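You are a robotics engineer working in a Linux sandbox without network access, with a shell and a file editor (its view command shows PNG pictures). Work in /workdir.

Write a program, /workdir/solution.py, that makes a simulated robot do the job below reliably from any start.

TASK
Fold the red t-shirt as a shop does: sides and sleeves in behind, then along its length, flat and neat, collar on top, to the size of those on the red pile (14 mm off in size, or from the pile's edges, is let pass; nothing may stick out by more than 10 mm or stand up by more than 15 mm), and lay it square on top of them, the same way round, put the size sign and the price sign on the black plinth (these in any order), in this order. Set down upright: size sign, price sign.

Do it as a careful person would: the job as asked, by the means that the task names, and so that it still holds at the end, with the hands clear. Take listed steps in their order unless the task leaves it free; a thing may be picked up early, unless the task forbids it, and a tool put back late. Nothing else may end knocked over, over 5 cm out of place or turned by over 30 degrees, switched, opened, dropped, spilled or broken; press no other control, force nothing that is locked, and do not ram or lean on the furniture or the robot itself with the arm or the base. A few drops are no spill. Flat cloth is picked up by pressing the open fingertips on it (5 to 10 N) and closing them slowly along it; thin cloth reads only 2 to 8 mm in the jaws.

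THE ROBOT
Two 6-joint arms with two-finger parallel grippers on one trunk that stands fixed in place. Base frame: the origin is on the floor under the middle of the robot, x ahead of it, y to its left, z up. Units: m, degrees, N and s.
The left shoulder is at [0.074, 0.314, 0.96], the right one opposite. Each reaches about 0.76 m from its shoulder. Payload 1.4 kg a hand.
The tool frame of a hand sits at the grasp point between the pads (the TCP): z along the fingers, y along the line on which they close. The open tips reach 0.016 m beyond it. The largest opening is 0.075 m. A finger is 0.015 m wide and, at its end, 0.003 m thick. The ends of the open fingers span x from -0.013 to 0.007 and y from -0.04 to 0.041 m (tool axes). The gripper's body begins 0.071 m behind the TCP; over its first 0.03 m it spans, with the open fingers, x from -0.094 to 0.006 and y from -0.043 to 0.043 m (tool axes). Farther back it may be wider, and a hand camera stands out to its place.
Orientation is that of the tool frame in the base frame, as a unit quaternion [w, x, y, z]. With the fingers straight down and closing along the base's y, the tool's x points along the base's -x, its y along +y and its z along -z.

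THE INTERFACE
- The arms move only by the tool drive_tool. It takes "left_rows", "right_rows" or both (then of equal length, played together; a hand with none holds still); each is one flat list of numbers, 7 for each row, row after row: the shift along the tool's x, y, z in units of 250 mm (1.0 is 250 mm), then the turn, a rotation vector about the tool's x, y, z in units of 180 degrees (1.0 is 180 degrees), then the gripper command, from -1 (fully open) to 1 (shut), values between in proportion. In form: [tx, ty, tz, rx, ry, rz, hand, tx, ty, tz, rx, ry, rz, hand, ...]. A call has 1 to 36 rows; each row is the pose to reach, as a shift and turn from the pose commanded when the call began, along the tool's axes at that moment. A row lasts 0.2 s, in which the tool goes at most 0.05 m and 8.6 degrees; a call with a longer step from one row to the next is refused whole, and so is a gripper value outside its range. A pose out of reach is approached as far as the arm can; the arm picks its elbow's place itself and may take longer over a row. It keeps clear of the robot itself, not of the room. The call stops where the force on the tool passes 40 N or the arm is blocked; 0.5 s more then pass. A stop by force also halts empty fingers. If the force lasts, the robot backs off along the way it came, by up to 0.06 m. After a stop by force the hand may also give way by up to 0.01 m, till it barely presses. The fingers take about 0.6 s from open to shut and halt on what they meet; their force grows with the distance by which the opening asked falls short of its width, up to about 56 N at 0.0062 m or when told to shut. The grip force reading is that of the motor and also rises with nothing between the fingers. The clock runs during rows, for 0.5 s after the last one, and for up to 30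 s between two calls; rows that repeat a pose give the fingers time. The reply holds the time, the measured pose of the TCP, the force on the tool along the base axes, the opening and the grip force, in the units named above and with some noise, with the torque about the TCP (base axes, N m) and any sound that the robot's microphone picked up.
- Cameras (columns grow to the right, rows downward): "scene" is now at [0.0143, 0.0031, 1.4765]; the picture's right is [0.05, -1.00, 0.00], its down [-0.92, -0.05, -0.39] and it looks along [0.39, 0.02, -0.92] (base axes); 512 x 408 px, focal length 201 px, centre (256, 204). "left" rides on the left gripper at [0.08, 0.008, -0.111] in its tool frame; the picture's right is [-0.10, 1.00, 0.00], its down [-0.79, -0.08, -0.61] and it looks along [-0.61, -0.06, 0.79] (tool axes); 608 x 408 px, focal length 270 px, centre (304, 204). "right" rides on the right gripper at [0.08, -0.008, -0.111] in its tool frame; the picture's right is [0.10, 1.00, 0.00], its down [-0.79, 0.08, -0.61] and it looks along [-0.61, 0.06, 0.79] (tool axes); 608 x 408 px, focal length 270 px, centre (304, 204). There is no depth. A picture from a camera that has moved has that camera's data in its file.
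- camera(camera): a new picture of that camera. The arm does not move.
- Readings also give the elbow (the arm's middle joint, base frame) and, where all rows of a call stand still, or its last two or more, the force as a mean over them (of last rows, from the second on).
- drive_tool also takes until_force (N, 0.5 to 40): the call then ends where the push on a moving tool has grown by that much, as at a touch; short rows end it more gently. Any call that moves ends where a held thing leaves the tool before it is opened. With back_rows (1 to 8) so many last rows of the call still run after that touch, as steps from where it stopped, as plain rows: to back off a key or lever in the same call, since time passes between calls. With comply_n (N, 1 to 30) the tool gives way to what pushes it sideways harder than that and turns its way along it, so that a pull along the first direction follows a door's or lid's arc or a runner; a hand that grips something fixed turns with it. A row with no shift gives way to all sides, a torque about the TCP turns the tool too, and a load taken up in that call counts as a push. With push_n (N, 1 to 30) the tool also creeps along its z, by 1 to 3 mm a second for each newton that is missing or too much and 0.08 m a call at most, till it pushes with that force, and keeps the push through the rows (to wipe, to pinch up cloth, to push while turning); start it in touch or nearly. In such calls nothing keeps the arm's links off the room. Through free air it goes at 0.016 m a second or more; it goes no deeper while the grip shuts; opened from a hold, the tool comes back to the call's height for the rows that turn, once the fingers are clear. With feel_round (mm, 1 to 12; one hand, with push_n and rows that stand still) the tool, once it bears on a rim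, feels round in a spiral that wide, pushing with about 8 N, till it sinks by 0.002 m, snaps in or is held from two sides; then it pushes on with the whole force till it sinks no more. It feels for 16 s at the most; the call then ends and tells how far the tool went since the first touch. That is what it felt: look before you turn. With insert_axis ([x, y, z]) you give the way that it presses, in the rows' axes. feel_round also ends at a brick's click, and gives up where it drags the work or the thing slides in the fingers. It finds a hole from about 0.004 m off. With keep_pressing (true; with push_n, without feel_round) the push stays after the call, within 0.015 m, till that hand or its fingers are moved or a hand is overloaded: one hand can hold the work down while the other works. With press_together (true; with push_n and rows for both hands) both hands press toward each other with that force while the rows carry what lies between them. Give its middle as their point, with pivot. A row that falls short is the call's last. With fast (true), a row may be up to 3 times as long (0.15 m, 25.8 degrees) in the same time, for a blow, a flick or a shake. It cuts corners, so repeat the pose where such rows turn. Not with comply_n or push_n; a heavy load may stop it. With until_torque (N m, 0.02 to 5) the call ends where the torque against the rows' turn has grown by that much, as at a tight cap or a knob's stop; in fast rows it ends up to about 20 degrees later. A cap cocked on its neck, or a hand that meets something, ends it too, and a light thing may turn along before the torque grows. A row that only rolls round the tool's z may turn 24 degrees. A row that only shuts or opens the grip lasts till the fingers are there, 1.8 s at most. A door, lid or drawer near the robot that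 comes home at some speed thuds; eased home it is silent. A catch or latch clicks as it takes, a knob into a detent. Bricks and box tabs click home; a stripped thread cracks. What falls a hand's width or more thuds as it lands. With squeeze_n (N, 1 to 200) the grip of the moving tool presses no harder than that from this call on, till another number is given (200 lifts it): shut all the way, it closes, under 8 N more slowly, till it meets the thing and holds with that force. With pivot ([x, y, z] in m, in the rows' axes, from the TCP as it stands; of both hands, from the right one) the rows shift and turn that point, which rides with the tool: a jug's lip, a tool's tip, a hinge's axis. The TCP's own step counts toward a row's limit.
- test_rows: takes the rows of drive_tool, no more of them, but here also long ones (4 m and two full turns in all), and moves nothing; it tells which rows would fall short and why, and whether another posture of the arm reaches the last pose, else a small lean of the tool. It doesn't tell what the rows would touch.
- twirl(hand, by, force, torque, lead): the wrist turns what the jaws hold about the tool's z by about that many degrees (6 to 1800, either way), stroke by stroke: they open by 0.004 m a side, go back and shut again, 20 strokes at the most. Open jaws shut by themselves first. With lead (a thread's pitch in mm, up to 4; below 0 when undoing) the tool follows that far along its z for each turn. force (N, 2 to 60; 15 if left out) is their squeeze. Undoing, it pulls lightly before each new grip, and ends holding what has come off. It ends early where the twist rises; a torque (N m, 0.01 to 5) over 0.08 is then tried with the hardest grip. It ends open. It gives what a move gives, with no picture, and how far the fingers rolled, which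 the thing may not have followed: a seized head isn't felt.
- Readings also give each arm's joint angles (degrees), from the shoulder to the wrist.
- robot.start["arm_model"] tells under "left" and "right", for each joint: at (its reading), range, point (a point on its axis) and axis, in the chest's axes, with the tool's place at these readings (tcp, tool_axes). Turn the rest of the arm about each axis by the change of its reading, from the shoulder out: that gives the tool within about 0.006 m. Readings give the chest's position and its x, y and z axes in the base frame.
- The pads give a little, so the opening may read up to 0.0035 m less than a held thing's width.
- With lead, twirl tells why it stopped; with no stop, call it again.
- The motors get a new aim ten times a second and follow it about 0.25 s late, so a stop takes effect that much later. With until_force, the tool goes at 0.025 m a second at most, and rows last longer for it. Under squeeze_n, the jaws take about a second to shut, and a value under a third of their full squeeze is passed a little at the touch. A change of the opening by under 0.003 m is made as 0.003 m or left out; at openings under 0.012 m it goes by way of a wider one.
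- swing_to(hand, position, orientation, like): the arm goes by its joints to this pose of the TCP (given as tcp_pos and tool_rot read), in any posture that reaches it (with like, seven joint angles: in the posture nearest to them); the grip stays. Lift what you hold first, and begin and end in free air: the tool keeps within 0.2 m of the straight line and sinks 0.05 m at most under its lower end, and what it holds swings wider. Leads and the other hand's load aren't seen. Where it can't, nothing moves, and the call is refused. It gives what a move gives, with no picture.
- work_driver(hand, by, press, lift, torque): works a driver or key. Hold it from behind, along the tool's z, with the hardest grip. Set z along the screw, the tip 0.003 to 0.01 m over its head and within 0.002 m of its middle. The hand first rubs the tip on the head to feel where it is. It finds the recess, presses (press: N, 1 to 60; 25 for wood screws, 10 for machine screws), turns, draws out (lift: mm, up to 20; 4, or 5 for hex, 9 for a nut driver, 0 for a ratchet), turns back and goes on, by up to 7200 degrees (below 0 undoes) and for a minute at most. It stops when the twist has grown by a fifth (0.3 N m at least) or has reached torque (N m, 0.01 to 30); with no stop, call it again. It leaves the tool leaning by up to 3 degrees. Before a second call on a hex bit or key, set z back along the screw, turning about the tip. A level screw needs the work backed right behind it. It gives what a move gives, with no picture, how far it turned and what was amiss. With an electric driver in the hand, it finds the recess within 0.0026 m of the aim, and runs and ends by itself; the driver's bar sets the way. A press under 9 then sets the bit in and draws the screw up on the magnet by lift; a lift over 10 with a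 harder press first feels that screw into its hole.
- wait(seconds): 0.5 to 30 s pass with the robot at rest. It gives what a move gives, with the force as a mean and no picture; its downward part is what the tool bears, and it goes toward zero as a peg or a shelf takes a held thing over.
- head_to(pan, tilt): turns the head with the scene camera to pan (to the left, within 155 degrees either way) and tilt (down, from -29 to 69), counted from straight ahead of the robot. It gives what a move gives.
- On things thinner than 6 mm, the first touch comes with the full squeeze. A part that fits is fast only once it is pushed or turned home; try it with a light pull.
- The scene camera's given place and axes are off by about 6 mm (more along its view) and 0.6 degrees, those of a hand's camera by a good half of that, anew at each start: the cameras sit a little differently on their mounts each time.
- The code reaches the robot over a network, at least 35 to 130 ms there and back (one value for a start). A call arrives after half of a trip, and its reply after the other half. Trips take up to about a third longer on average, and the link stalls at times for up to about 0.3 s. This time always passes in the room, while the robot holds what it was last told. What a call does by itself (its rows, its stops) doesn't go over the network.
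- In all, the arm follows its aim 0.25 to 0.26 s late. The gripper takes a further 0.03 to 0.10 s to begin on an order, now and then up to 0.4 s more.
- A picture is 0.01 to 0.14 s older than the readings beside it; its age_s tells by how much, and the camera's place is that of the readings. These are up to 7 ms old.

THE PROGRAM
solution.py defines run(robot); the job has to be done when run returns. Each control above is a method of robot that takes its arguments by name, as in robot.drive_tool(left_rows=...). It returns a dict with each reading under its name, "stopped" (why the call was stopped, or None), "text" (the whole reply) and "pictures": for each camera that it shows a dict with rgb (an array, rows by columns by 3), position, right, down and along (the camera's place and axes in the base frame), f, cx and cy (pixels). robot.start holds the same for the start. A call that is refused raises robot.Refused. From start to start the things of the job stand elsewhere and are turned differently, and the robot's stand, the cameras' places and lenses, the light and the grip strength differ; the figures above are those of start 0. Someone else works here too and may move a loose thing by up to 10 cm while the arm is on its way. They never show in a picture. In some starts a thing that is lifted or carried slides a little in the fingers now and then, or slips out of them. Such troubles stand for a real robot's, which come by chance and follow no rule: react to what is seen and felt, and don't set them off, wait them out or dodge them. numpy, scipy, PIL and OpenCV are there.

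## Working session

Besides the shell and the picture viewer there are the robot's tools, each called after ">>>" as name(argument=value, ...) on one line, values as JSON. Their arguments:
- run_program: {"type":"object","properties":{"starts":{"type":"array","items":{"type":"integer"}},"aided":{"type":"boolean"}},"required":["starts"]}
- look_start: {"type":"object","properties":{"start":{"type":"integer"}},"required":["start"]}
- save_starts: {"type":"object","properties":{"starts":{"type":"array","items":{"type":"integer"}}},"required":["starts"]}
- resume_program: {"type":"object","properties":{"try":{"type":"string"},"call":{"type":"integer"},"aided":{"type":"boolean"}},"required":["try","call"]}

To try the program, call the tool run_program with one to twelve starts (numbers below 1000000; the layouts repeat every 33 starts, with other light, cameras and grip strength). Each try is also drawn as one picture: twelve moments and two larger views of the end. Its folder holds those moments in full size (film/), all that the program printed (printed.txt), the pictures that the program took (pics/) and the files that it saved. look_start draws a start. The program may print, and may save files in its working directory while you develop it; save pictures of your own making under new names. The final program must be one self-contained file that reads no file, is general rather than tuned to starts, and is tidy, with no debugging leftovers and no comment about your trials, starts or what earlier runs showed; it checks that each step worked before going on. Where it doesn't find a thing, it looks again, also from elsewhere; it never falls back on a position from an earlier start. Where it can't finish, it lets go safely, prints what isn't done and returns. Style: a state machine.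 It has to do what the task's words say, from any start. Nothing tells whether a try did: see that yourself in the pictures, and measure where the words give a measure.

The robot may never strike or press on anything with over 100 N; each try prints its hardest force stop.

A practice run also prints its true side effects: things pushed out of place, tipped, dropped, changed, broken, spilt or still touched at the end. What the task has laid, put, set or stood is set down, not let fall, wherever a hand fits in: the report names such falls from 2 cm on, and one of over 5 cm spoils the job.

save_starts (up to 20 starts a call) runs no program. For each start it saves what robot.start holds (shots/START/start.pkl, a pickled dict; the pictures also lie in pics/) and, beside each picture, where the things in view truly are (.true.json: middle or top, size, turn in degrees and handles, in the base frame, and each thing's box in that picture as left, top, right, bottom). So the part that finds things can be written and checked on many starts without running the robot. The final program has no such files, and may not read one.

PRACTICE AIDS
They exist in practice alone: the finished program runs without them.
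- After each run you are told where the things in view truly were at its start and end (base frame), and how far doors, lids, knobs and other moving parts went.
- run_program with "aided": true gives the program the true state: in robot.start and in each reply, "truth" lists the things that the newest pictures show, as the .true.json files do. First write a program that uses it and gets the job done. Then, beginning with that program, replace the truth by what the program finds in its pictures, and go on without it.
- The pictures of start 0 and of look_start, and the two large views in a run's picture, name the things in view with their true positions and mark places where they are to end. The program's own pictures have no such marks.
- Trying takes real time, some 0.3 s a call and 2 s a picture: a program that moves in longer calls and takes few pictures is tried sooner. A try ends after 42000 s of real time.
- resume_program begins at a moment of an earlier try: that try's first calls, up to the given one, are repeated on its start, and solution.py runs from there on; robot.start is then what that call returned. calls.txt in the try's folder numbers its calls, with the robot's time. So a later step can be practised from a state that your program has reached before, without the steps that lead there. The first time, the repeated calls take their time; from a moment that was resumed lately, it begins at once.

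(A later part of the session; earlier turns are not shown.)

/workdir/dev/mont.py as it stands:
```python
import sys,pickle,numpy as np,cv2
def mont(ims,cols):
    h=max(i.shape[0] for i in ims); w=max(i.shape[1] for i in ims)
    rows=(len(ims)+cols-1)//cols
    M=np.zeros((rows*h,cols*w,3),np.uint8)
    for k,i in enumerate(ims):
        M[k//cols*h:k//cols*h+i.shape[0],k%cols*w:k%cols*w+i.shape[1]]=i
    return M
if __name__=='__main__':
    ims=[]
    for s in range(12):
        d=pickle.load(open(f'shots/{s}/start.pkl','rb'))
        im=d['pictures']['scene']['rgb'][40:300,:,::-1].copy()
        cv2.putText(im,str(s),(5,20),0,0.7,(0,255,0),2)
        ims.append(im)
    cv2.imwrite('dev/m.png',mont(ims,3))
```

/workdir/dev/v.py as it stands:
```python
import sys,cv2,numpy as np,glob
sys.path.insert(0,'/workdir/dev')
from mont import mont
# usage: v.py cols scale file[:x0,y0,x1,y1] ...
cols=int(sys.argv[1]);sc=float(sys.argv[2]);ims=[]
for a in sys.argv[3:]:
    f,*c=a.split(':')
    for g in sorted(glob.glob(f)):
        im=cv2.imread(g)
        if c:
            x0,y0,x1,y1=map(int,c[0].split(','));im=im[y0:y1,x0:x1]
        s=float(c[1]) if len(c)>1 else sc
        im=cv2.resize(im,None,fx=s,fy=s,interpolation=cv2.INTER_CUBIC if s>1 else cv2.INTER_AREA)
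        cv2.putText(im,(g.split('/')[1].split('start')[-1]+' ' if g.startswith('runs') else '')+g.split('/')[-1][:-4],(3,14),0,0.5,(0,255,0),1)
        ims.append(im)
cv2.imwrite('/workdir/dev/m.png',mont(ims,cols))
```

```bash
cd /workdir; for s in 427 460 493 592 724; do echo "== $s"; python3 dev/fake.py $s 5 2>&1 | tail -8; done
```

```text
== 427
  #107 t=208.8 l n=26 tip=[435. 130. 110.] d=[0. 0. 0.] z=[-0.   -0.64 -0.77] F=[0, 0, 0] w=75.0 gf=0 wall=3   
  pic v30_finalside_l
  #109 t=214.9 l n=28 tip=[186.6 571.5 234.8] d=[-0. -0.  0.] z=[ 0.01  0.03 -1.  ] F=[0, 0, 0] w=75.0 gf=0 wall=4   
  pic v31_final_s

== 460
  #113 t=237.8 l n=26 tip=[435. 130. 110.] d=[-0. -0.  0.] z=[-0.   -0.64 -0.77] F=[0, 0, 0] w=75.0 gf=0 wall=4   
  pic v26_finalside_l
  #115 t=243.9 l n=28 tip=[186.6 571.5 234.8] d=[-0. -0.  0.] z=[ 0.01  0.03 -1.  ] F=[0, 0, 0] w=75.0 gf=0 wall=4   
  pic v27_final_s

== 493
  return _methods._mean(a, axis=axis, dtype=dtype,
numpy/_core/_methods.py:144: RuntimeWarning: invalid value encountered in scalar divide
  ret = ret.dtype.type(ret / rcount)
  File "<string>", line 726, in pinch
  File "<string>", line 677, in travel
Failed: the right hand can't reach [nan nan nan]


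== 592
  #113 t=236.0 l n=10 tip=[425. 130. 110.] d=[-0. -0.  0.] z=[-0.   -0.64 -0.77] F=[0, 0, 0] w=75.0 gf=0 wall=3   
  pic v26_finalside_l
  #115 t=242.1 l n=28 tip=[186.6 571.5 234.8] d=[-0.  0.  0.] z=[ 0.01  0.03 -1.  ] F=[0, 0, 0] w=75.0 gf=0 wall=4   
  pic v27_final_s

== 724
<string>:929: SmallSampleWarning: One or more sample arguments is too small; all returned values will be NaN. See documentation for sample size requirements.
  File "<string>", line 939, in shoulder_fold
  File "<string>", line 716, in least_tilt
Failed: the left hand can't reach [nan nan nan]
```

>>> run_program(starts=[427,460,493,526,559,592,625,658,691,724,757,790], aided=true)

```text
start 427: the program ran to its end; ended at 212 s after 107 calls; force stops 0; side effects: none; picture: runs/031_start427/film.png
truly, at the start (base frame, m): red t-shirt middle [0.51, 0.028, 0.742], its own corners (two of the hem, then the upper outer ends) [[0.32, -0.097, 0.742], [0.335, 0.172, 0.745], [0.609, 0.232, 0.743], [0.586, -0.186, 0.743]], the middle of its top edge [0.67, 0.019, 0.742], 100% lying open; size sign middle [0.4, 0.466, 0.761], turned -28.0 degrees; black plinth top [0.365, -0.34, 0.755], turned -90.0 degrees; price sign middle [0.527, 0.283, 0.761], turned 75.0 degrees; folded red t-shirt middle [0.522, -0.304, 0.77], turned -96.0 degrees; folded red t-shirt middle [0.518, -0.306, 0.75], turned -99.0 degrees
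truly, at the end (base frame, m): red t-shirt middle [0.453, 0.025, 0.753], its own corners (two of the hem, then the upper outer ends) [[0.382, 0.114, 0.742], [0.34, 0.023, 0.746], [0.488, 0.051, 0.745], [0.442, 0.01, 0.759]], the middle of its top edge [0.385, 0.062, 0.742], 28% lying open; size sign middle [0.4, 0.466, 0.761], turned -28.0 degrees; black plinth top [0.365, -0.34, 0.755], turned -90.0 degrees; price sign middle [0.527, 0.283, 0.761], turned 75.0 degrees

start 460: the program ran to its end; ended at 246 s after 123 calls; force stops 0; side effects: none; picture: runs/031_start460/film.png
truly, at the start (base frame, m): red t-shirt middle [0.51, 0.028, 0.742], its own corners (two of the hem, then the upper outer ends) [[0.32, -0.097, 0.742], [0.335, 0.172, 0.745], [0.609, 0.232, 0.743], [0.586, -0.186, 0.743]], the middle of its top edge [0.67, 0.019, 0.742], 100% lying open; size sign middle [0.4, 0.466, 0.761], turned -28.0 degrees; black plinth top [0.365, -0.34, 0.755], turned -90.0 degrees; price sign middle [0.527, 0.283, 0.761], turned 75.0 degrees; folded red t-shirt middle [0.522, -0.304, 0.77], turned -96.0 degrees; folded red t-shirt middle [0.518, -0.306, 0.75], turned -99.0 degrees
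truly, at the end (base frame, m): red t-shirt middle [0.443, 0.012, 0.754], its own corners (two of the hem, then the upper outer ends) [[0.364, 0.091, 0.742], [0.34, 0.035, 0.742], [0.476, -0.033, 0.765], [0.487, 0.013, 0.76]], the middle of its top edge [0.379, 0.048, 0.742], 30% lying open; size sign middle [0.4, 0.466, 0.761], turned -28.0 degrees; black plinth top [0.365, -0.34, 0.755], turned -90.0 degrees; price sign middle [0.527, 0.283, 0.761], turned 75.0 degrees

start 493: the program ran to its end; ended at 165 s after 92 calls; force stops 0; side effects: kids tee is still touched; picture: runs/031_start493/film.png
truly, at the start (base frame, m): red t-shirt middle [0.51, 0.028, 0.742], its own corners (two of the hem, then the upper outer ends) [[0.32, -0.097, 0.742], [0.335, 0.172, 0.745], [0.609, 0.232, 0.743], [0.586, -0.186, 0.743]], the middle of its top edge [0.67, 0.019, 0.742], 100% lying open; size sign middle [0.4, 0.466, 0.761], turned -28.0 degrees; black plinth top [0.365, -0.34, 0.755], turned -90.0 degrees; price sign middle [0.527, 0.283, 0.761], turned 75.0 degrees; folded red t-shirt middle [0.522, -0.304, 0.77], turned -96.0 degrees; folded red t-shirt middle [0.518, -0.306, 0.75], turned -99.0 degrees
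truly, at the end (base frame, m): red t-shirt middle [0.493, 0.032, 0.75], its own corners (two of the hem, then the upper outer ends) [[0.345, -0.06, 0.748], [0.353, 0.062, 0.762], [0.547, 0.026, 0.753], [0.573, 0.033, 0.784]], the middle of its top edge [0.656, 0.019, 0.742], 52% lying open; size sign middle [0.4, 0.466, 0.761], turned -28.0 degrees; black plinth top [0.365, -0.34, 0.755], turned -90.0 degrees; price sign middle [0.527, 0.283, 0.761], turned 75.0 degrees; folded red t-shirt middle [0.518, -0.306, 0.75], turned -99.0 degrees; folded red t-shirt middle [0.522, -0.304, 0.77], turned -96.0 degrees

start 526: the program ran to its end; ended at 228 s after 120 calls; force stops 0; side effects: none; picture: runs/031_start526/film.png
truly, at the start (base frame, m): red t-shirt middle [0.51, 0.028, 0.742], its own corners (two of the hem, then the upper outer ends) [[0.32, -0.097, 0.742], [0.335, 0.172, 0.745], [0.609, 0.232, 0.743], [0.586, -0.186, 0.743]], the middle of its top edge [0.67, 0.019, 0.742], 100% lying open; size sign middle [0.4, 0.465, 0.761], turned -28.0 degrees; black plinth top [0.365, -0.34, 0.755], turned -90.0 degrees; price sign middle [0.527, 0.283, 0.761], turned 75.0 degrees; folded red t-shirt middle [0.522, -0.304, 0.77], turned -96.0 degrees; folded red t-shirt middle [0.518, -0.306, 0.75], turned -99.0 degrees
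truly, at the end (base frame, m): red t-shirt middle [0.468, 0.036, 0.753], its own corners (two of the hem, then the upper outer ends) [[0.386, 0.121, 0.753], [0.351, 0.045, 0.742], [0.535, 0.047, 0.745], [0.47, 0.033, 0.759]], the middle of its top edge [0.41, 0.074, 0.742], 30% lying open; size sign middle [0.4, 0.465, 0.761], turned -28.0 degrees; black plinth top [0.365, -0.34, 0.755], turned -90.0 degrees; price sign middle [0.527, 0.283, 0.761], turned 75.0 degrees

start 559: the program ran to its end; ended at 221 s after 112 calls; force stops 0; side effects: none; picture: runs/031_start559/film.png
truly, at the start (base frame, m): red t-shirt middle [0.51, 0.028, 0.742], its own corners (two of the hem, then the upper outer ends) [[0.32, -0.097, 0.742], [0.335, 0.172, 0.745], [0.609, 0.232, 0.743], [0.586, -0.186, 0.743]], the middle of its top edge [0.67, 0.019, 0.742], 100% lying open; size sign middle [0.4, 0.465, 0.761], turned -28.0 degrees; black plinth top [0.365, -0.34, 0.755], turned -90.0 degrees; price sign middle [0.527, 0.283, 0.761], turned 75.0 degrees; folded red t-shirt middle [0.522, -0.304, 0.77], turned -96.0 degrees; folded red t-shirt middle [0.518, -0.306, 0.75], turned -99.0 degrees
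truly, at the end (base frame, m): red t-shirt middle [0.459, 0.028, 0.753], its own corners (two of the hem, then the upper outer ends) [[0.368, 0.104, 0.742], [0.346, 0.011, 0.743], [0.506, 0.055, 0.745], [0.452, 0.026, 0.76]], the middle of its top edge [0.399, 0.065, 0.742], 29% lying open; size sign middle [0.4, 0.465, 0.761], turned -28.0 degrees; black plinth top [0.365, -0.34, 0.755], turned -90.0 degrees; price sign middle [0.527, 0.283, 0.761], turned 75.0 degrees

start 592: the program ran to its end; ended at 246 s after 123 calls; force stops 0; side effects: none; picture: runs/031_start592/film.png
truly, at the start (base frame, m): red t-shirt middle [0.51, 0.028, 0.742], its own corners (two of the hem, then the upper outer ends) [[0.32, -0.097, 0.742], [0.335, 0.172, 0.745], [0.609, 0.232, 0.743], [0.586, -0.186, 0.743]], the middle of its top edge [0.67, 0.019, 0.742], 100% lying open; size sign middle [0.4, 0.465, 0.761], turned -28.0 degrees; black plinth top [0.365, -0.34, 0.755], turned -90.0 degrees; price sign middle [0.527, 0.283, 0.761], turned 75.0 degrees; folded red t-shirt middle [0.522, -0.304, 0.77], turned -96.0 degrees; folded red t-shirt middle [0.518, -0.306, 0.75], turned -99.0 degrees
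truly, at the end (base frame, m): red t-shirt middle [0.452, 0.023, 0.753], its own corners (two of the hem, then the upper outer ends) [[0.354, 0.089, 0.742], [0.348, 0.03, 0.742], [0.503, 0.022, 0.745], [0.482, -0.029, 0.756]], the middle of its top edge [0.383, 0.057, 0.742], 29% lying open; size sign middle [0.4, 0.465, 0.761], turned -28.0 degrees; black plinth top [0.365, -0.34, 0.755], turned -90.0 degrees; price sign middle [0.527, 0.283, 0.761], turned 75.0 degrees

start 625: the program ran to its end; ended at 234 s after 115 calls; force stops 0; side effects: none; picture: runs/031_start625/film.png
truly, at the start (base frame, m): red t-shirt middle [0.51, 0.028, 0.742], its own corners (two of the hem, then the upper outer ends) [[0.32, -0.097, 0.742], [0.335, 0.172, 0.745], [0.609, 0.232, 0.743], [0.586, -0.186, 0.743]], the middle of its top edge [0.67, 0.019, 0.742], 100% lying open; size sign middle [0.4, 0.465, 0.761], turned -28.0 degrees; black plinth top [0.365, -0.34, 0.755], turned -90.0 degrees; price sign middle [0.527, 0.283, 0.761], turned 75.0 degrees; folded red t-shirt middle [0.522, -0.304, 0.77], turned -96.0 degrees; folded red t-shirt middle [0.518, -0.306, 0.75], turned -99.0 degrees
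truly, at the end (base frame, m): red t-shirt middle [0.464, 0.025, 0.754], its own corners (two of the hem, then the upper outer ends) [[0.388, 0.151, 0.745], [0.371, 0.039, 0.744], [0.475, 0.018, 0.745], [0.462, -0.007, 0.755]], the middle of its top edge [0.388, 0.06, 0.742], 30% lying open; size sign middle [0.4, 0.465, 0.761], turned -28.0 degrees; black plinth top [0.365, -0.34, 0.755], turned -90.0 degrees; price sign middle [0.527, 0.283, 0.761], turned 75.0 degrees

start 658: the program ran to its end; ended at 221 s after 114 calls; force stops 0; side effects: none; picture: runs/031_start658/film.png
truly, at the start (base frame, m): red t-shirt middle [0.51, 0.028, 0.742], its own corners (two of the hem, then the upper outer ends) [[0.32, -0.097, 0.742], [0.335, 0.172, 0.745], [0.609, 0.232, 0.743], [0.586, -0.186, 0.743]], the middle of its top edge [0.67, 0.019, 0.742], 100% lying open; size sign middle [0.4, 0.466, 0.761], turned -28.0 degrees; black plinth top [0.365, -0.34, 0.755], turned -90.0 degrees; price sign middle [0.527, 0.283, 0.761], turned 75.0 degrees; folded red t-shirt middle [0.522, -0.304, 0.77], turned -96.0 degrees; folded red t-shirt middle [0.518, -0.306, 0.75], turned -99.0 degrees
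truly, at the end (base frame, m): red t-shirt middle [0.458, 0.035, 0.753], its own corners (two of the hem, then the upper outer ends) [[0.357, 0.086, 0.742], [0.349, 0.041, 0.742], [0.523, 0.064, 0.746], [0.465, -0.016, 0.751]], the middle of its top edge [0.389, 0.066, 0.742], 27% lying open; size sign middle [0.4, 0.466, 0.761], turned -28.0 degrees; black plinth top [0.365, -0.34, 0.755], turned -90.0 degrees; price sign middle [0.527, 0.283, 0.761], turned 75.0 degrees

start 691: the program ran to its end; ended at 207 s after 117 calls; force stops 0; side effects: none; picture: runs/031_start691/film.png
truly, at the start (base frame, m): red t-shirt middle [0.51, 0.028, 0.742], its own corners (two of the hem, then the upper outer ends) [[0.32, -0.097, 0.742], [0.335, 0.172, 0.745], [0.609, 0.232, 0.743], [0.586, -0.186, 0.743]], the middle of its top edge [0.67, 0.019, 0.742], 100% lying open; size sign middle [0.4, 0.465, 0.761], turned -28.0 degrees; black plinth top [0.365, -0.34, 0.755], turned -90.0 degrees; price sign middle [0.527, 0.283, 0.761], turned 75.0 degrees; folded red t-shirt middle [0.522, -0.304, 0.77], turned -96.0 degrees; folded red t-shirt middle [0.518, -0.306, 0.75], turned -99.0 degrees
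truly, at the end (base frame, m): red t-shirt middle [0.348, 0.021, 0.754], its own corners (two of the hem, then the upper outer ends) [[0.267, -0.029, 0.75], [0.254, 0.059, 0.738], [0.356, -0.014, 0.764], [0.384, 0.009, 0.765]], the middle of its top edge [0.267, 0.008, 0.758], 29% lying open; size sign middle [0.4, 0.465, 0.761], turned -28.0 degrees; black plinth top [0.365, -0.34, 0.755], turned -90.0 degrees; price sign middle [0.527, 0.283, 0.761], turned 75.0 degrees

start 724: the program ran to its end; ended at 249 s after 128 calls; force stops 0; side effects: none; picture: runs/031_start724/film.png
truly, at the start (base frame, m): red t-shirt middle [0.51, 0.028, 0.742], its own corners (two of the hem, then the upper outer ends) [[0.32, -0.097, 0.742], [0.335, 0.172, 0.745], [0.609, 0.232, 0.743], [0.586, -0.186, 0.743]], the middle of its top edge [0.67, 0.019, 0.742], 100% lying open; size sign middle [0.4, 0.465, 0.761], turned -28.0 degrees; black plinth top [0.365, -0.34, 0.755], turned -90.0 degrees; price sign middle [0.527, 0.283, 0.761], turned 75.0 degrees; folded red t-shirt middle [0.522, -0.304, 0.77], turned -96.0 degrees; folded red t-shirt middle [0.518, -0.306, 0.75], turned -99.0 degrees
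truly, at the end (base frame, m): red t-shirt middle [0.353, 0.019, 0.752], its own corners (two of the hem, then the upper outer ends) [[0.284, -0.01, 0.749], [0.289, 0.045, 0.751], [0.365, -0.001, 0.752], [0.356, 0.036, 0.745]], the middle of its top edge [0.26, 0.015, 0.733], 31% lying open; size sign middle [0.4, 0.465, 0.761], turned -28.0 degrees; black plinth top [0.365, -0.34, 0.755], turned -90.0 degrees; price sign middle [0.574, 0.308, 0.761], turned 73.0 degrees

start 757: the program ran to its end; ended at 240 s after 126 calls; force stops 0; side effects: none; picture: runs/031_start757/film.png
truly, at the start (base frame, m): red t-shirt middle [0.51, 0.028, 0.742], its own corners (two of the hem, then the upper outer ends) [[0.32, -0.097, 0.742], [0.335, 0.172, 0.745], [0.609, 0.232, 0.743], [0.586, -0.186, 0.743]], the middle of its top edge [0.67, 0.019, 0.742], 100% lying open; size sign middle [0.4, 0.465, 0.761], turned -28.0 degrees; black plinth top [0.365, -0.34, 0.755], turned -90.0 degrees; price sign middle [0.527, 0.283, 0.761], turned 75.0 degrees; folded red t-shirt middle [0.522, -0.304, 0.77], turned -96.0 degrees; folded red t-shirt middle [0.518, -0.306, 0.75], turned -99.0 degrees
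truly, at the end (base frame, m): red t-shirt middle [0.408, 0.021, 0.752], its own corners (two of the hem, then the upper outer ends) [[0.382, 0.19, 0.751], [0.518, 0.083, 0.754], [0.364, -0.043, 0.761], [0.398, 0.013, 0.748]], the middle of its top edge [0.299, 0.01, 0.742], 47% lying open; size sign middle [0.4, 0.465, 0.761], turned -28.0 degrees; black plinth top [0.365, -0.34, 0.755], turned -90.0 degrees; price sign middle [0.527, 0.283, 0.761], turned 75.0 degrees

start 790: the program ran to its end; ended at 216 s after 122 calls; force stops 0; side effects: none; picture: runs/031_start790/film.png
truly, at the start (base frame, m): red t-shirt middle [0.51, 0.028, 0.742], its own corners (two of the hem, then the upper outer ends) [[0.32, -0.097, 0.742], [0.335, 0.172, 0.745], [0.609, 0.232, 0.743], [0.586, -0.186, 0.743]], the middle of its top edge [0.67, 0.019, 0.742], 100% lying open; size sign middle [0.4, 0.465, 0.761], turned -28.0 degrees; black plinth top [0.365, -0.34, 0.755], turned -90.0 degrees; price sign middle [0.527, 0.283, 0.761], turned 75.0 degrees; folded red t-shirt middle [0.522, -0.304, 0.77], turned -96.0 degrees; folded red t-shirt middle [0.518, -0.306, 0.75], turned -99.0 degrees
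truly, at the end (base frame, m): red t-shirt middle [0.335, 0.023, 0.753], its own corners (two of the hem, then the upper outer ends) [[0.261, 0.006, 0.735], [0.274, 0.061, 0.753], [0.335, -0.007, 0.757], [0.329, 0.052, 0.747]], the middle of its top edge [0.253, 0.036, 0.734], 27% lying open; size sign middle [0.4, 0.465, 0.761], turned -28.0 degrees; black plinth top [0.365, -0.34, 0.755], turned -90.0 degrees; price sign middle [0.527, 0.283, 0.761], turned 75.0 degrees
```

```bash
cd /workdir; for s in 427 460 493 526 559 592 625 658 691 724 757 790; do echo "== $s"; grep -v '^  #' runs/031_start$s/log.txt | awk '/truth/{t=$0} /PROF.*(done|back|corner)|MEAS/{print substr($0,1,150); print substr(t,1,160)} /Failed|Error|already/{print}' ; done | cut -c1-170 | grep -v '^$' | head -150
```

```text
== 427
  PROF back           L   83   82   82   82  nan  nan  nan | R  133  133  133  133  nan  nan  123 | W  216  216  216  215  nan  nan  nan
   truth [0.507, 0.014, 0.745] top 0.777 [[0.325, -0.095, 0.742], [0.33, 0.082, 0.754], [0.593, 0.039, 0.772], [0.591, -0.177, 0.742]] [0.668, 0.03, 0.742]
  PROF leftdone       L   83   83   82   81   77   68   62 | R  133  133  134  133  nan  nan  123 | W  217  216  216  214  nan  nan  185
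   truth [0.506, 0.011, 0.745] top 0.776 [[0.324, -0.095, 0.742], [0.33, 0.082, 0.754], [0.57, -0.01, 0.75], [0.591, -0.177, 0.742]] [0.668, 0.03, 0.742]
  PROF back           L   83   83   82   81   78   69   63 | R   81   81   82  nan   69  nan  nan | W  165  164  164  nan  147  nan  nan
   truth [0.506, 0.027, 0.747] top 0.786 [[0.328, 0.004, 0.757], [0.331, 0.082, 0.754], [0.569, -0.016, 0.745], [0.593, 0.021, 0.781]] [0.667, 0.017, 0.742]
  PROF rightdone      L   84   83   83   82   78   70   63 | R   82   82   82   81   78   77   72 | W  166  165  165  164  156  146  135
   truth [0.505, 0.028, 0.747] top 0.783 [[0.328, 0.003, 0.757], [0.332, 0.082, 0.755], [0.569, -0.017, 0.745], [0.58, 0.043, 0.782]] [0.667, 0.017, 0.742]
MEAS spun (0.4480 0.0319 151.2) -5 2 163 182 88.6
   truth [0.453, 0.025, 0.753] top 0.786 [[0.382, 0.114, 0.742], [0.34, 0.023, 0.746], [0.488, 0.051, 0.745], [0.442, 0.01, 0.759]] [0.385, 0.062, 0.742]
    raise Failed(f"the {hand} hand can't reach {np.round(tip, 2)}")
<run_path>.Failed: the left hand can't reach [0.56 0.04 0.79]
== 460
  PROF corner         L   77   84   92  124  nan  148  100 | R  130  130  129  129  nan  nan  109 | W  208  214  221  252  nan  nan  209
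   truth [0.501, 0.025, 0.744] top 0.77 [[0.315, -0.093, 0.742], [0.339, 0.063, 0.761], [0.569, 0.221, 0.742], [0.58, -0.181, 0.743]] [0.663, 0.025, 0.742]
  PROF leftdone       L   70   80   87   88   84   78   69 | R  134  134  134  134  nan  nan  124 | W  204  214  221  222  nan  nan  194
   truth [0.499, 0.012, 0.745] top 0.77 [[0.315, -0.093, 0.742], [0.342, 0.06, 0.755], [0.549, 0.028, 0.757], [0.582, -0.179, 0.743]] [0.661, 0.028, 0.742]
  PROF corner         L   71   80   87   88   84   77   66 | R   76   80   88  128  nan  151   99 | W  147  160  175  216  nan  228  166
   truth [0.495, 0.017, 0.746] top 0.77 [[0.329, 0.009, 0.75], [0.339, 0.06, 0.755], [0.547, 0.027, 0.758], [0.55, -0.166, 0.741]] [0.658, 0.023, 0.742]
  PROF rightdone      L   74   82   88   89   84   75   60 | R   78   83   90   91   88   88   69 | W  152  165  178  180  172  163  129
   truth [0.493, 0.03, 0.749] top 0.793 [[0.331, 0.006, 0.75], [0.339, 0.06, 0.755], [0.518, 0.053, 0.767], [0.529, 0.007, 0.763]] [0.654, 0.018, 0.742]
MEAS spun (0.4366 0.0210 152.4) -4 6 190 180 88.6
   truth [0.443, 0.012, 0.754] top 0.783 [[0.364, 0.091, 0.742], [0.34, 0.035, 0.742], [0.476, -0.033, 0.765], [0.487, 0.013, 0.76]] [0.379, 0.048, 0.742]
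    raise Failed(f"the {hand} hand can't reach {np.round(tip, 2)}")
<run_path>.Failed: the left hand can't reach [0.54 0.03 0.79]
== 493
  PROF precorner      L  129  122   96   75   57   47   43 | R  138  139  139  138  nan  nan  114 | W  267  261  235  213  nan  nan  156
   truth [0.499, 0.009, 0.745] top 0.785 [[0.319, -0.096, 0.742], [0.34, 0.171, 0.748], [0.558, -0.003, 0.761], [0.589, -0.177, 0.742]] [0.658, 0.031, 0.742]
  PROF corner         L   73   84   88   79   62   51   45 | R  138  138  139  139  nan  nan  114 | W  211  223  227  217  nan  nan  159
   truth [0.498, 0.007, 0.745] top 0.78 [[0.318, -0.097, 0.742], [0.349, 0.068, 0.754], [0.559, -0.002, 0.756], [0.587, -0.179, 0.742]] [0.659, 0.03, 0.742]
  PROF leftdone       L   73   84   88   78   62   51   44 | R  138  139  139  139  nan  nan  114 | W  211  223  227  217  nan  nan  158
   truth [0.498, 0.007, 0.745] top 0.78 [[0.318, -0.097, 0.742], [0.349, 0.068, 0.754], [0.559, -0.002, 0.756], [0.587, -0.179, 0.742]] [0.659, 0.03, 0.742]
  PROF precorner      L   81   93  101   96   80   63   48 | R  110   98   85   71   60   50   43 | W  190  191  186  167  141  113   91
   truth [0.492, 0.032, 0.749] top 0.79 [[0.313, -0.069, 0.757], [0.349, 0.069, 0.756], [0.547, 0.026, 0.753], [0.573, 0.033, 0.784]] [0.656, 0.019, 0.742]
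corner already up
  PROF rightdone      L   81   93  101   96   80   63   48 | R  110   98   85   70   61   50   43 | W  190  191  186  166  141  113   91
   truth [0.492, 0.032, 0.749] top 0.79 [[0.313, -0.069, 0.757], [0.349, 0.069, 0.756], [0.547, 0.026, 0.753], [0.573, 0.033, 0.784]] [0.656, 0.019, 0.742]
    if not pinch(arms,{h:(strip.at(0,vg*SIGN[h]),ahead,rots[h]) for h in HANDS}): raise Failed('hem pinch')
<run_path>.Failed: hem pinch
== 526
  PROF back           L   76   80   83   86  nan  nan  nan | R  132  132  133  133  nan  nan  128 | W  209  212  216  219  nan  nan  nan
   truth [0.508, 0.013, 0.745] top 0.782 [[0.325, -0.093, 0.742], [0.342, 0.066, 0.754], [0.579, 0.035, 0.77], [0.591, -0.178, 0.742]] [0.67, 0.028, 0.742]
  PROF leftdone       L   76   80   82   84   80   67   52 | R  132  133  133  133  nan  nan  128 | W  209  213  215  218  nan  nan  180
   truth [0.507, 0.011, 0.745] top 0.781 [[0.325, -0.093, 0.742], [0.342, 0.066, 0.753], [0.549, -0.009, 0.748], [0.591, -0.178, 0.742]] [0.67, 0.028, 0.742]
  PROF back           L   76   80   83   85   78   66  nan | R   71   73   75  nan  nan  nan  nan | W  147  153  158  nan  nan  nan  nan
   truth [0.506, 0.029, 0.748] top 0.785 [[0.335, -0.01, 0.746], [0.343, 0.065, 0.754], [0.542, -0.015, 0.745], [0.586, 0.015, 0.78]] [0.669, 0.015, 0.742]
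  PROF rightdone      L   76   80   84   86   80   68   50 | R   71   73   74   75   75   70   66 | W  147  153  158  160  154  139  117
   truth [0.506, 0.03, 0.748] top 0.785 [[0.335, -0.01, 0.746], [0.343, 0.065, 0.754], [0.542, -0.014, 0.747], [0.576, 0.027, 0.785]] [0.669, 0.015, 0.742]
MEAS spun (0.4582 0.0453 153.5) -4 6 188 167 0.4
   truth [0.468, 0.036, 0.753] top 0.784 [[0.386, 0.121, 0.753], [0.351, 0.045, 0.742], [0.535, 0.047, 0.745], [0.47, 0.033, 0.759]] [0.41, 0.074, 0.742]
    raise Failed(f"the {hand} hand can't reach {np.round(tip, 2)}")
<run_path>.Failed: the left hand can't reach [0.57 0.06 0.79]
== 559
  PROF back           L   85   85   83  nan   76  nan  nan | R  135  135  134  134  nan  nan  125 | W  219  219  218  nan  nan  nan  nan
   truth [0.507, 0.013, 0.745] top 0.78 [[0.325, -0.094, 0.742], [0.331, 0.083, 0.756], [0.586, 0.028, 0.771], [0.592, -0.176, 0.742]] [0.667, 0.032, 0.742]
  PROF leftdone       L   85   84   83   82   77   65   60 | R  135  134  135  134  nan  nan  120 | W  220  219  218  216  nan  nan  181
   truth [0.506, 0.012, 0.745] top 0.78 [[0.325, -0.094, 0.742], [0.331, 0.083, 0.756], [0.566, -0.011, 0.752], [0.592, -0.176, 0.742]] [0.667, 0.032, 0.742]
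  PROF back           L   85   85   84   82   78   65  nan | R   74   74   74  nan   67  nan  nan | W  159  159  158  nan  145  nan  nan
   truth [0.506, 0.029, 0.748] top 0.787 [[0.33, 0.017, 0.754], [0.332, 0.083, 0.756], [0.566, -0.018, 0.746], [0.594, 0.014, 0.78]] [0.667, 0.02, 0.742]
  PROF rightdone      L   86   86   85   84   78   67   57 | R   75   74   73   74   74   73   70 | W  161  159  158  157  152  140  127
   truth [0.506, 0.031, 0.747] top 0.78 [[0.33, 0.017, 0.754], [0.332, 0.085, 0.757], [0.566, -0.017, 0.746], [0.589, 0.035, 0.777]] [0.667, 0.02, 0.742]
MEAS spun (0.4502 0.0350 156.4) 0 1 167 191 86.9
   truth [0.459, 0.028, 0.753] top 0.783 [[0.368, 0.104, 0.742], [0.346, 0.011, 0.743], [0.506, 0.055, 0.745], [0.452, 0.026, 0.76]] [0.399, 0.065, 0.742]
    raise Failed(f"the {hand} hand can't reach {np.round(tip, 2)}")
<run_path>.Failed: the left hand can't reach [0.56 0.05 0.79]
== 592
  PROF corner         L   77   80   88  119  nan  148   99 | R  129  129  128  128  nan  nan  110 | W  206  209  217  248  nan  nan  209
   truth [0.5, 0.024, 0.744] top 0.766 [[0.314, -0.092, 0.742], [0.338, 0.062, 0.757], [0.566, 0.22, 0.742], [0.58, -0.18, 0.743]] [0.663, 0.025, 0.742]
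  PROF leftdone       L   72   77   83   87   86   77   72 | R  134  134  134  134  nan  nan  127 | W  206  211  217  222  nan  nan  198
   truth [0.498, 0.013, 0.745] top 0.768 [[0.315, -0.093, 0.742], [0.34, 0.062, 0.757], [0.533, 0.022, 0.758], [0.583, -0.178, 0.743]] [0.659, 0.029, 0.742]
  PROF corner         L   72   77   83   87   85   75   68 | R   81   81   86  126  nan  150   97 | W  153  158  169  213  nan  225  165
   truth [0.493, 0.019, 0.746] top 0.768 [[0.326, 0.008, 0.751], [0.336, 0.062, 0.757], [0.53, 0.021, 0.758], [0.547, -0.164, 0.742]] [0.657, 0.024, 0.742]
  PROF rightdone      L   74   77   81   85   81   69   60 | R   80   82   91   91   84   69   68 | W  154  159  172  177  165  138  127
   truth [0.49, 0.034, 0.748] top 0.787 [[0.327, 0.009, 0.75], [0.336, 0.062, 0.757], [0.527, 0.018, 0.748], [0.52, 0.075, 0.754]] [0.652, 0.017, 0.742]
MEAS spun (0.4439 0.0267 164.6) -8 4 185 173 1.9
   truth [0.452, 0.023, 0.753] top 0.779 [[0.354, 0.089, 0.742], [0.348, 0.03, 0.742], [0.503, 0.022, 0.745], [0.482, -0.029, 0.756]] [0.383, 0.057, 0.742]
    raise Failed(f"the {hand} hand can't reach {np.round(tip, 2)}")
<run_path>.Failed: the left hand can't reach [0.55 0.06 0.79]
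== 625
  PROF precorner      L  131  125  108   97   84   76   67 | R  134  134  133  134  nan  nan  125 | W  265  258  242  231  nan  nan  193
   truth [0.506, 0.019, 0.745] top 0.774 [[0.325, -0.095, 0.742], [0.333, 0.171, 0.75], [0.577, 0.025, 0.751], [0.593, -0.175, 0.742]] [0.666, 0.034, 0.742]
  PROF corner         L   66   72   76   78   77   76   68 | R  127  128  129  129  nan  nan  117 | W  193  200  205  207  nan  nan  184
   truth [0.503, 0.016, 0.746] top 0.775 [[0.319, -0.088, 0.742], [0.34, 0.049, 0.758], [0.575, 0.026, 0.75], [0.586, -0.173, 0.742]] [0.665, 0.034, 0.742]
  PROF leftdone       L   67   72   77   77   77   76   68 | R  127  128  129  130  nan  nan  115 | W  194  200  206  207  nan  nan  183
   truth [0.503, 0.016, 0.746] top 0.775 [[0.319, -0.088, 0.742], [0.34, 0.049, 0.758], [0.575, 0.026, 0.75], [0.586, -0.173, 0.742]] [0.665, 0.034, 0.742]
  PROF precorner      L   62   69   75   79   79   87   74 | R  110  100   88   77   66   55   48 | W  172  169  163  156  145  142  122
   truth [0.498, 0.037, 0.748] top 0.781 [[0.314, -0.057, 0.757], [0.341, 0.049, 0.758], [0.564, 0.04, 0.747], [0.564, 0.066, 0.776]] [0.662, 0.024, 0.742]
corner already up
  PROF rightdone      L   61   69   75   80   79   86   73 | R  111  100   88   77   65   55   48 | W  172  168  163  156  144  142  120
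   truth [0.498, 0.037, 0.748] top 0.781 [[0.314, -0.057, 0.757], [0.341, 0.049, 0.758], [0.564, 0.04, 0.747], [0.564, 0.066, 0.776]] [0.662, 0.024, 0.742]
MEAS spun (0.4620 0.0415 158.2) -4 6 178 187 5.0
   truth [0.464, 0.025, 0.754] top 0.788 [[0.388, 0.151, 0.745], [0.371, 0.039, 0.744], [0.475, 0.018, 0.745], [0.462, -0.007, 0.755]] [0.388, 0.06, 0.742]
    raise Failed(f"the {hand} hand can't reach {np.round(tip, 2)}")
<run_path>.Failed: the left hand can't reach [0.57 0.06 0.79]
== 658
  PROF back           L   69   73   76   80  nan  nan  nan | R  134  134  134  134  nan  nan  126 | W  203  207  210  214  nan  nan  nan
   truth [0.508, 0.011, 0.746] top 0.779 [[0.325, -0.093, 0.742], [0.342, 0.062, 0.746], [0.577, 0.026, 0.77], [0.59, -0.178, 0.742]] [0.67, 0.028, 0.742]
  PROF leftdone       L   69   73   76   80   78   67   55 | R  134  134  134  134  nan  nan  128 | W  203  207  210  215  nan  nan  183
   truth [0.507, 0.01, 0.745] top 0.768 [[0.325, -0.093, 0.742], [0.342, 0.062, 0.746], [0.542, -0.012, 0.754], [0.59, -0.178, 0.742]] [0.67, 0.028, 0.742]
  PROF back           L   70   73   77   81   78   68   57 | R   71   73   74  nan   62  nan  nan | W  141  146  151  nan  140  nan  nan
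   truth [0.506, 0.029, 0.748] top 0.786 [[0.333, 0.026, 0.755], [0.343, 0.062, 0.746], [0.539, -0.019, 0.749], [0.586, 0.019, 0.78]] [0.67, 0.018, 0.742]
  PROF rightdone      L   72   77   81   84   81   68   56 | R   71   73   74   74   74   69   62 | W  143  150  154  158  154  137  118
   truth [0.506, 0.031, 0.747] top 0.769 [[0.333, 0.025, 0.756], [0.343, 0.063, 0.749], [0.539, -0.019, 0.749], [0.567, 0.075, 0.759]] [0.67, 0.018, 0.742]
MEAS spun (0.4512 0.0413 159.3) -3 6 181 160 5.0
   truth [0.458, 0.035, 0.753] top 0.783 [[0.357, 0.086, 0.742], [0.349, 0.041, 0.742], [0.523, 0.064, 0.746], [0.465, -0.016, 0.751]] [0.389, 0.066, 0.742]
    raise Failed(f"the {hand} hand can't reach {np.round(tip, 2)}")
<run_path>.Failed: the left hand can't reach [0.56 0.07 0.79]
== 691
  PROF back           L   85   85   85  nan   80  nan  nan | R  134  134  134  134  nan  nan  123 | W  220  219  219  nan  nan  nan  nan
   truth [0.507, 0.012, 0.745] top 0.779 [[0.324, -0.095, 0.742], [0.333, 0.082, 0.756], [0.582, 0.023, 0.773], [0.591, -0.177, 0.742]] [0.668, 0.029, 0.742]
  PROF leftdone       L   86   85   86   84   79   68   57 | R  134  134  133  134  nan  nan  121 | W  221  220  219  218  nan  nan  178
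   truth [0.506, 0.011, 0.745] top 0.776 [[0.324, -0.095, 0.742], [0.333, 0.083, 0.756], [0.555, -0.016, 0.754], [0.591, -0.177, 0.742]] [0.668, 0.029, 0.742]
  PROF back           L   86   87   86   84   79   69   58 | R   76   76   78  nan   68  nan  nan | W  163  163  164  nan  147  nan  nan
   truth [0.505, 0.027, 0.747] top 0.786 [[0.329, 0.012, 0.754], [0.334, 0.083, 0.756], [0.553, -0.024, 0.747], [0.595, 0.019, 0.779]] [0.667, 0.018, 0.742]
  PROF rightdone      L   89   90   89   87   78   69   57 | R   76   76   77   78   76   75   70 | W  166  166  166  165  154  143  127
   truth [0.505, 0.028, 0.747] top 0.781 [[0.329, 0.012, 0.755], [0.334, 0.086, 0.755], [0.553, -0.023, 0.747], [0.587, 0.036, 0.78]] [0.667, 0.018, 0.742]
MEAS final (0.3518 0.0189 179.7) 6 -3 171 179 7.0
   truth [0.349, 0.021, 0.755] top 0.801 [[0.267, -0.027, 0.753], [0.254, 0.059, 0.737], [0.354, -0.013, 0.763], [0.382, 0.008, 0.766]] [0.29, 0.005, 0.777]
== 724
  PROF corner         L   78   81   89  121  nan  147   99 | R  132  130  129  128  nan  nan  111 | W  209  211  218  249  nan  nan  210
   truth [0.501, 0.024, 0.744] top 0.767 [[0.315, -0.093, 0.742], [0.336, 0.065, 0.755], [0.568, 0.221, 0.742], [0.582, -0.181, 0.743]] [0.663, 0.026, 0.742]
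  PROF leftdone       L   73   79   86   90   86   77   72 | R  133  134  134  134  nan  nan  126 | W  206  212  220  223  nan  nan  198
   truth [0.498, 0.012, 0.745] top 0.767 [[0.315, -0.094, 0.742], [0.34, 0.063, 0.756], [0.529, 0.009, 0.748], [0.584, -0.179, 0.743]] [0.66, 0.028, 0.742]
  PROF corner         L   73   78   86   90   86   75   68 | R   78   80   85  121  nan  149  100 | W  150  158  170  211  nan  225  168
   truth [0.493, 0.018, 0.746] top 0.767 [[0.325, 0.007, 0.751], [0.336, 0.062, 0.756], [0.527, 0.009, 0.748], [0.548, -0.165, 0.742]] [0.657, 0.023, 0.742]
  PROF rightdone      L   76   81   88   91   87   76   67 | R   74   77   81   85   84   76   70 | W  150  159  168  177  171  152  137
   truth [0.492, 0.032, 0.747] top 0.769 [[0.327, 0.011, 0.75], [0.336, 0.062, 0.756], [0.526, 0.009, 0.746], [0.532, 0.059, 0.757]] [0.655, 0.019, 0.742]
MEAS final (0.3500 0.0177 180.4) -11 -5 197 175 80.9
   truth [0.354, 0.02, 0.754] top 0.787 [[0.285, -0.01, 0.75], [0.289, 0.047, 0.753], [0.365, -0.001, 0.751], [0.356, 0.036, 0.745]] [0.297, 0.019, 0.773]
== 757
  PROF precorner      L  131  117  102   91   78   65   69 | R  134  134  134  134  nan  nan  124 | W  265  251  236  225  nan  nan  192
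   truth [0.505, 0.016, 0.745] top 0.775 [[0.325, -0.094, 0.742], [0.335, 0.17, 0.753], [0.567, 0.001, 0.752], [0.592, -0.177, 0.742]] [0.666, 0.032, 0.742]
  PROF corner         L   73   78   81   80   76   65   69 | R  131  132  131  132  nan  nan  120 | W  205  209  212  211  nan  nan  188
   truth [0.504, 0.013, 0.746] top 0.775 [[0.321, -0.091, 0.742], [0.338, 0.059, 0.754], [0.567, 0.002, 0.751], [0.589, -0.176, 0.742]] [0.666, 0.032, 0.742]
  PROF leftdone       L   74   78   81   80   76   65   69 | R  131  131  131  132  nan  nan  120 | W  205  209  213  211  nan  nan  188
   truth [0.504, 0.013, 0.746] top 0.775 [[0.321, -0.091, 0.742], [0.338, 0.059, 0.754], [0.567, 0.002, 0.751], [0.589, -0.176, 0.742]] [0.666, 0.032, 0.742]
  PROF precorner      L   72   77   81   79   77   67   69 | R  109  103   96   89   80   74   66 | W  181  180  176  169  157  141  136
   truth [0.501, 0.027, 0.748] top 0.775 [[0.317, -0.054, 0.757], [0.339, 0.059, 0.754], [0.569, -0.003, 0.746], [0.56, 0.06, 0.772]] [0.664, 0.021, 0.742]
corner already up
  PROF rightdone      L   72   77   81   80   77   68   69 | R  109  103   96   89   80   74   66 | W  181  180  177  169  157  141  135
   truth [0.501, 0.027, 0.748] top 0.775 [[0.317, -0.054, 0.757], [0.339, 0.059, 0.754], [0.569, -0.003, 0.746], [0.56, 0.06, 0.772]] [0.664, 0.021, 0.742]
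MEAS final (0.3544 0.0155 180.0) -9 15 196 206 38.7
   truth [0.406, 0.022, 0.756] top 0.787 [[0.383, 0.19, 0.751], [0.524, 0.069, 0.776], [0.358, -0.04, 0.76], [0.397, 0.013, 0.748]] [0.296, 0.003, 0.766]
== 790
  PROF back           L   75   78   80   83  nan  nan  nan | R  133  134  134  134  nan  nan  125 | W  208  212  214  217  nan  nan  nan
   truth [0.507, 0.012, 0.745] top 0.777 [[0.325, -0.094, 0.742], [0.339, 0.065, 0.749], [0.578, 0.027, 0.767], [0.593, -0.177, 0.742]] [0.67, 0.03, 0.742]
  PROF leftdone       L   75   78   80   82   78   66   55 | R  133  134  134  134  nan  nan  128 | W  208  212  214  216  nan  nan  182
   truth [0.507, 0.011, 0.745] top 0.774 [[0.325, -0.094, 0.742], [0.339, 0.065, 0.749], [0.546, -0.01, 0.753], [0.593, -0.177, 0.742]] [0.67, 0.03, 0.742]
  PROF back           L   74   78   80   83   79   69  nan | R   73   74   75  nan   61  nan  nan | W  147  152  155  nan  141  nan  nan
```

```bash
cd /workdir; python3 dev/v.py 4 1 $(for s in 427 460 493 526 559 592 625 658 691 724 757 790; do echo "runs/031_start$s/*striptop_l.png:80,0,530,260"; done)
```

```text
(no output)
```

View /workdir/dev/m.png

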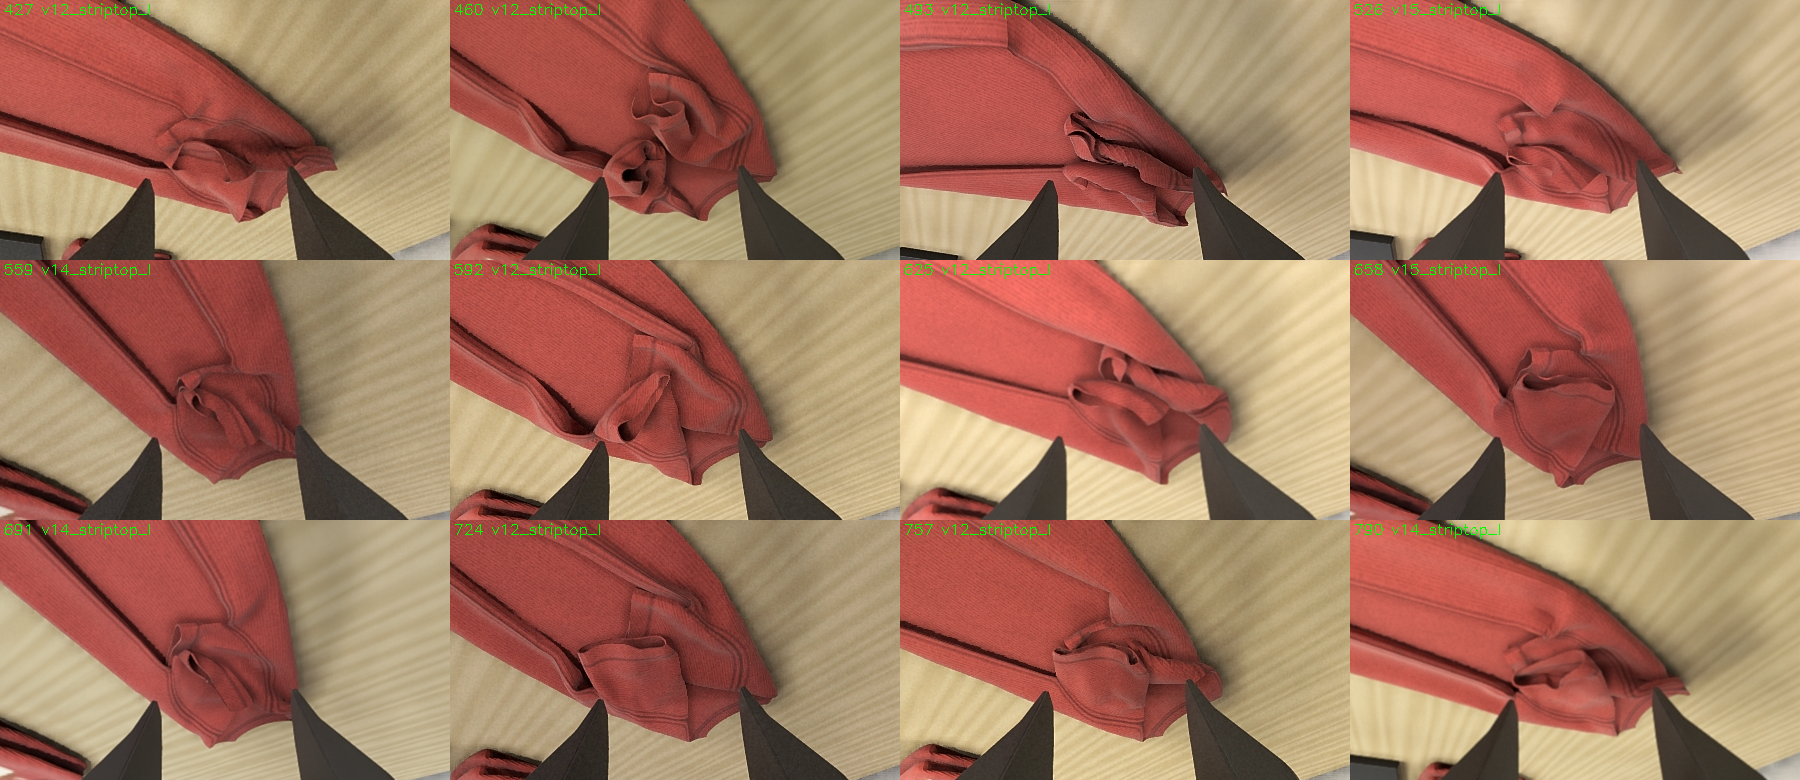

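```bash
cd /workdir; python3 dev/v.py 4 1.3 $(for s in 427 592 658 724 ; do echo "runs/031_start$s/*stripside_l.png:130,40,480,240"; done) $(for s in 691 724 757 790; do echo "runs/031_start$s/*finaltop_l.png:130,0,480,260"; done) $(for s in 691 724 757 790; do echo "runs/031_start$s/*finalside_l.png:130,40,480,240"; done) $(for s in 427 592 658 559; do echo "runs/031_start$s/*spunside_l.png:130,40,480,240"; done)
```

```text
(no output)
```

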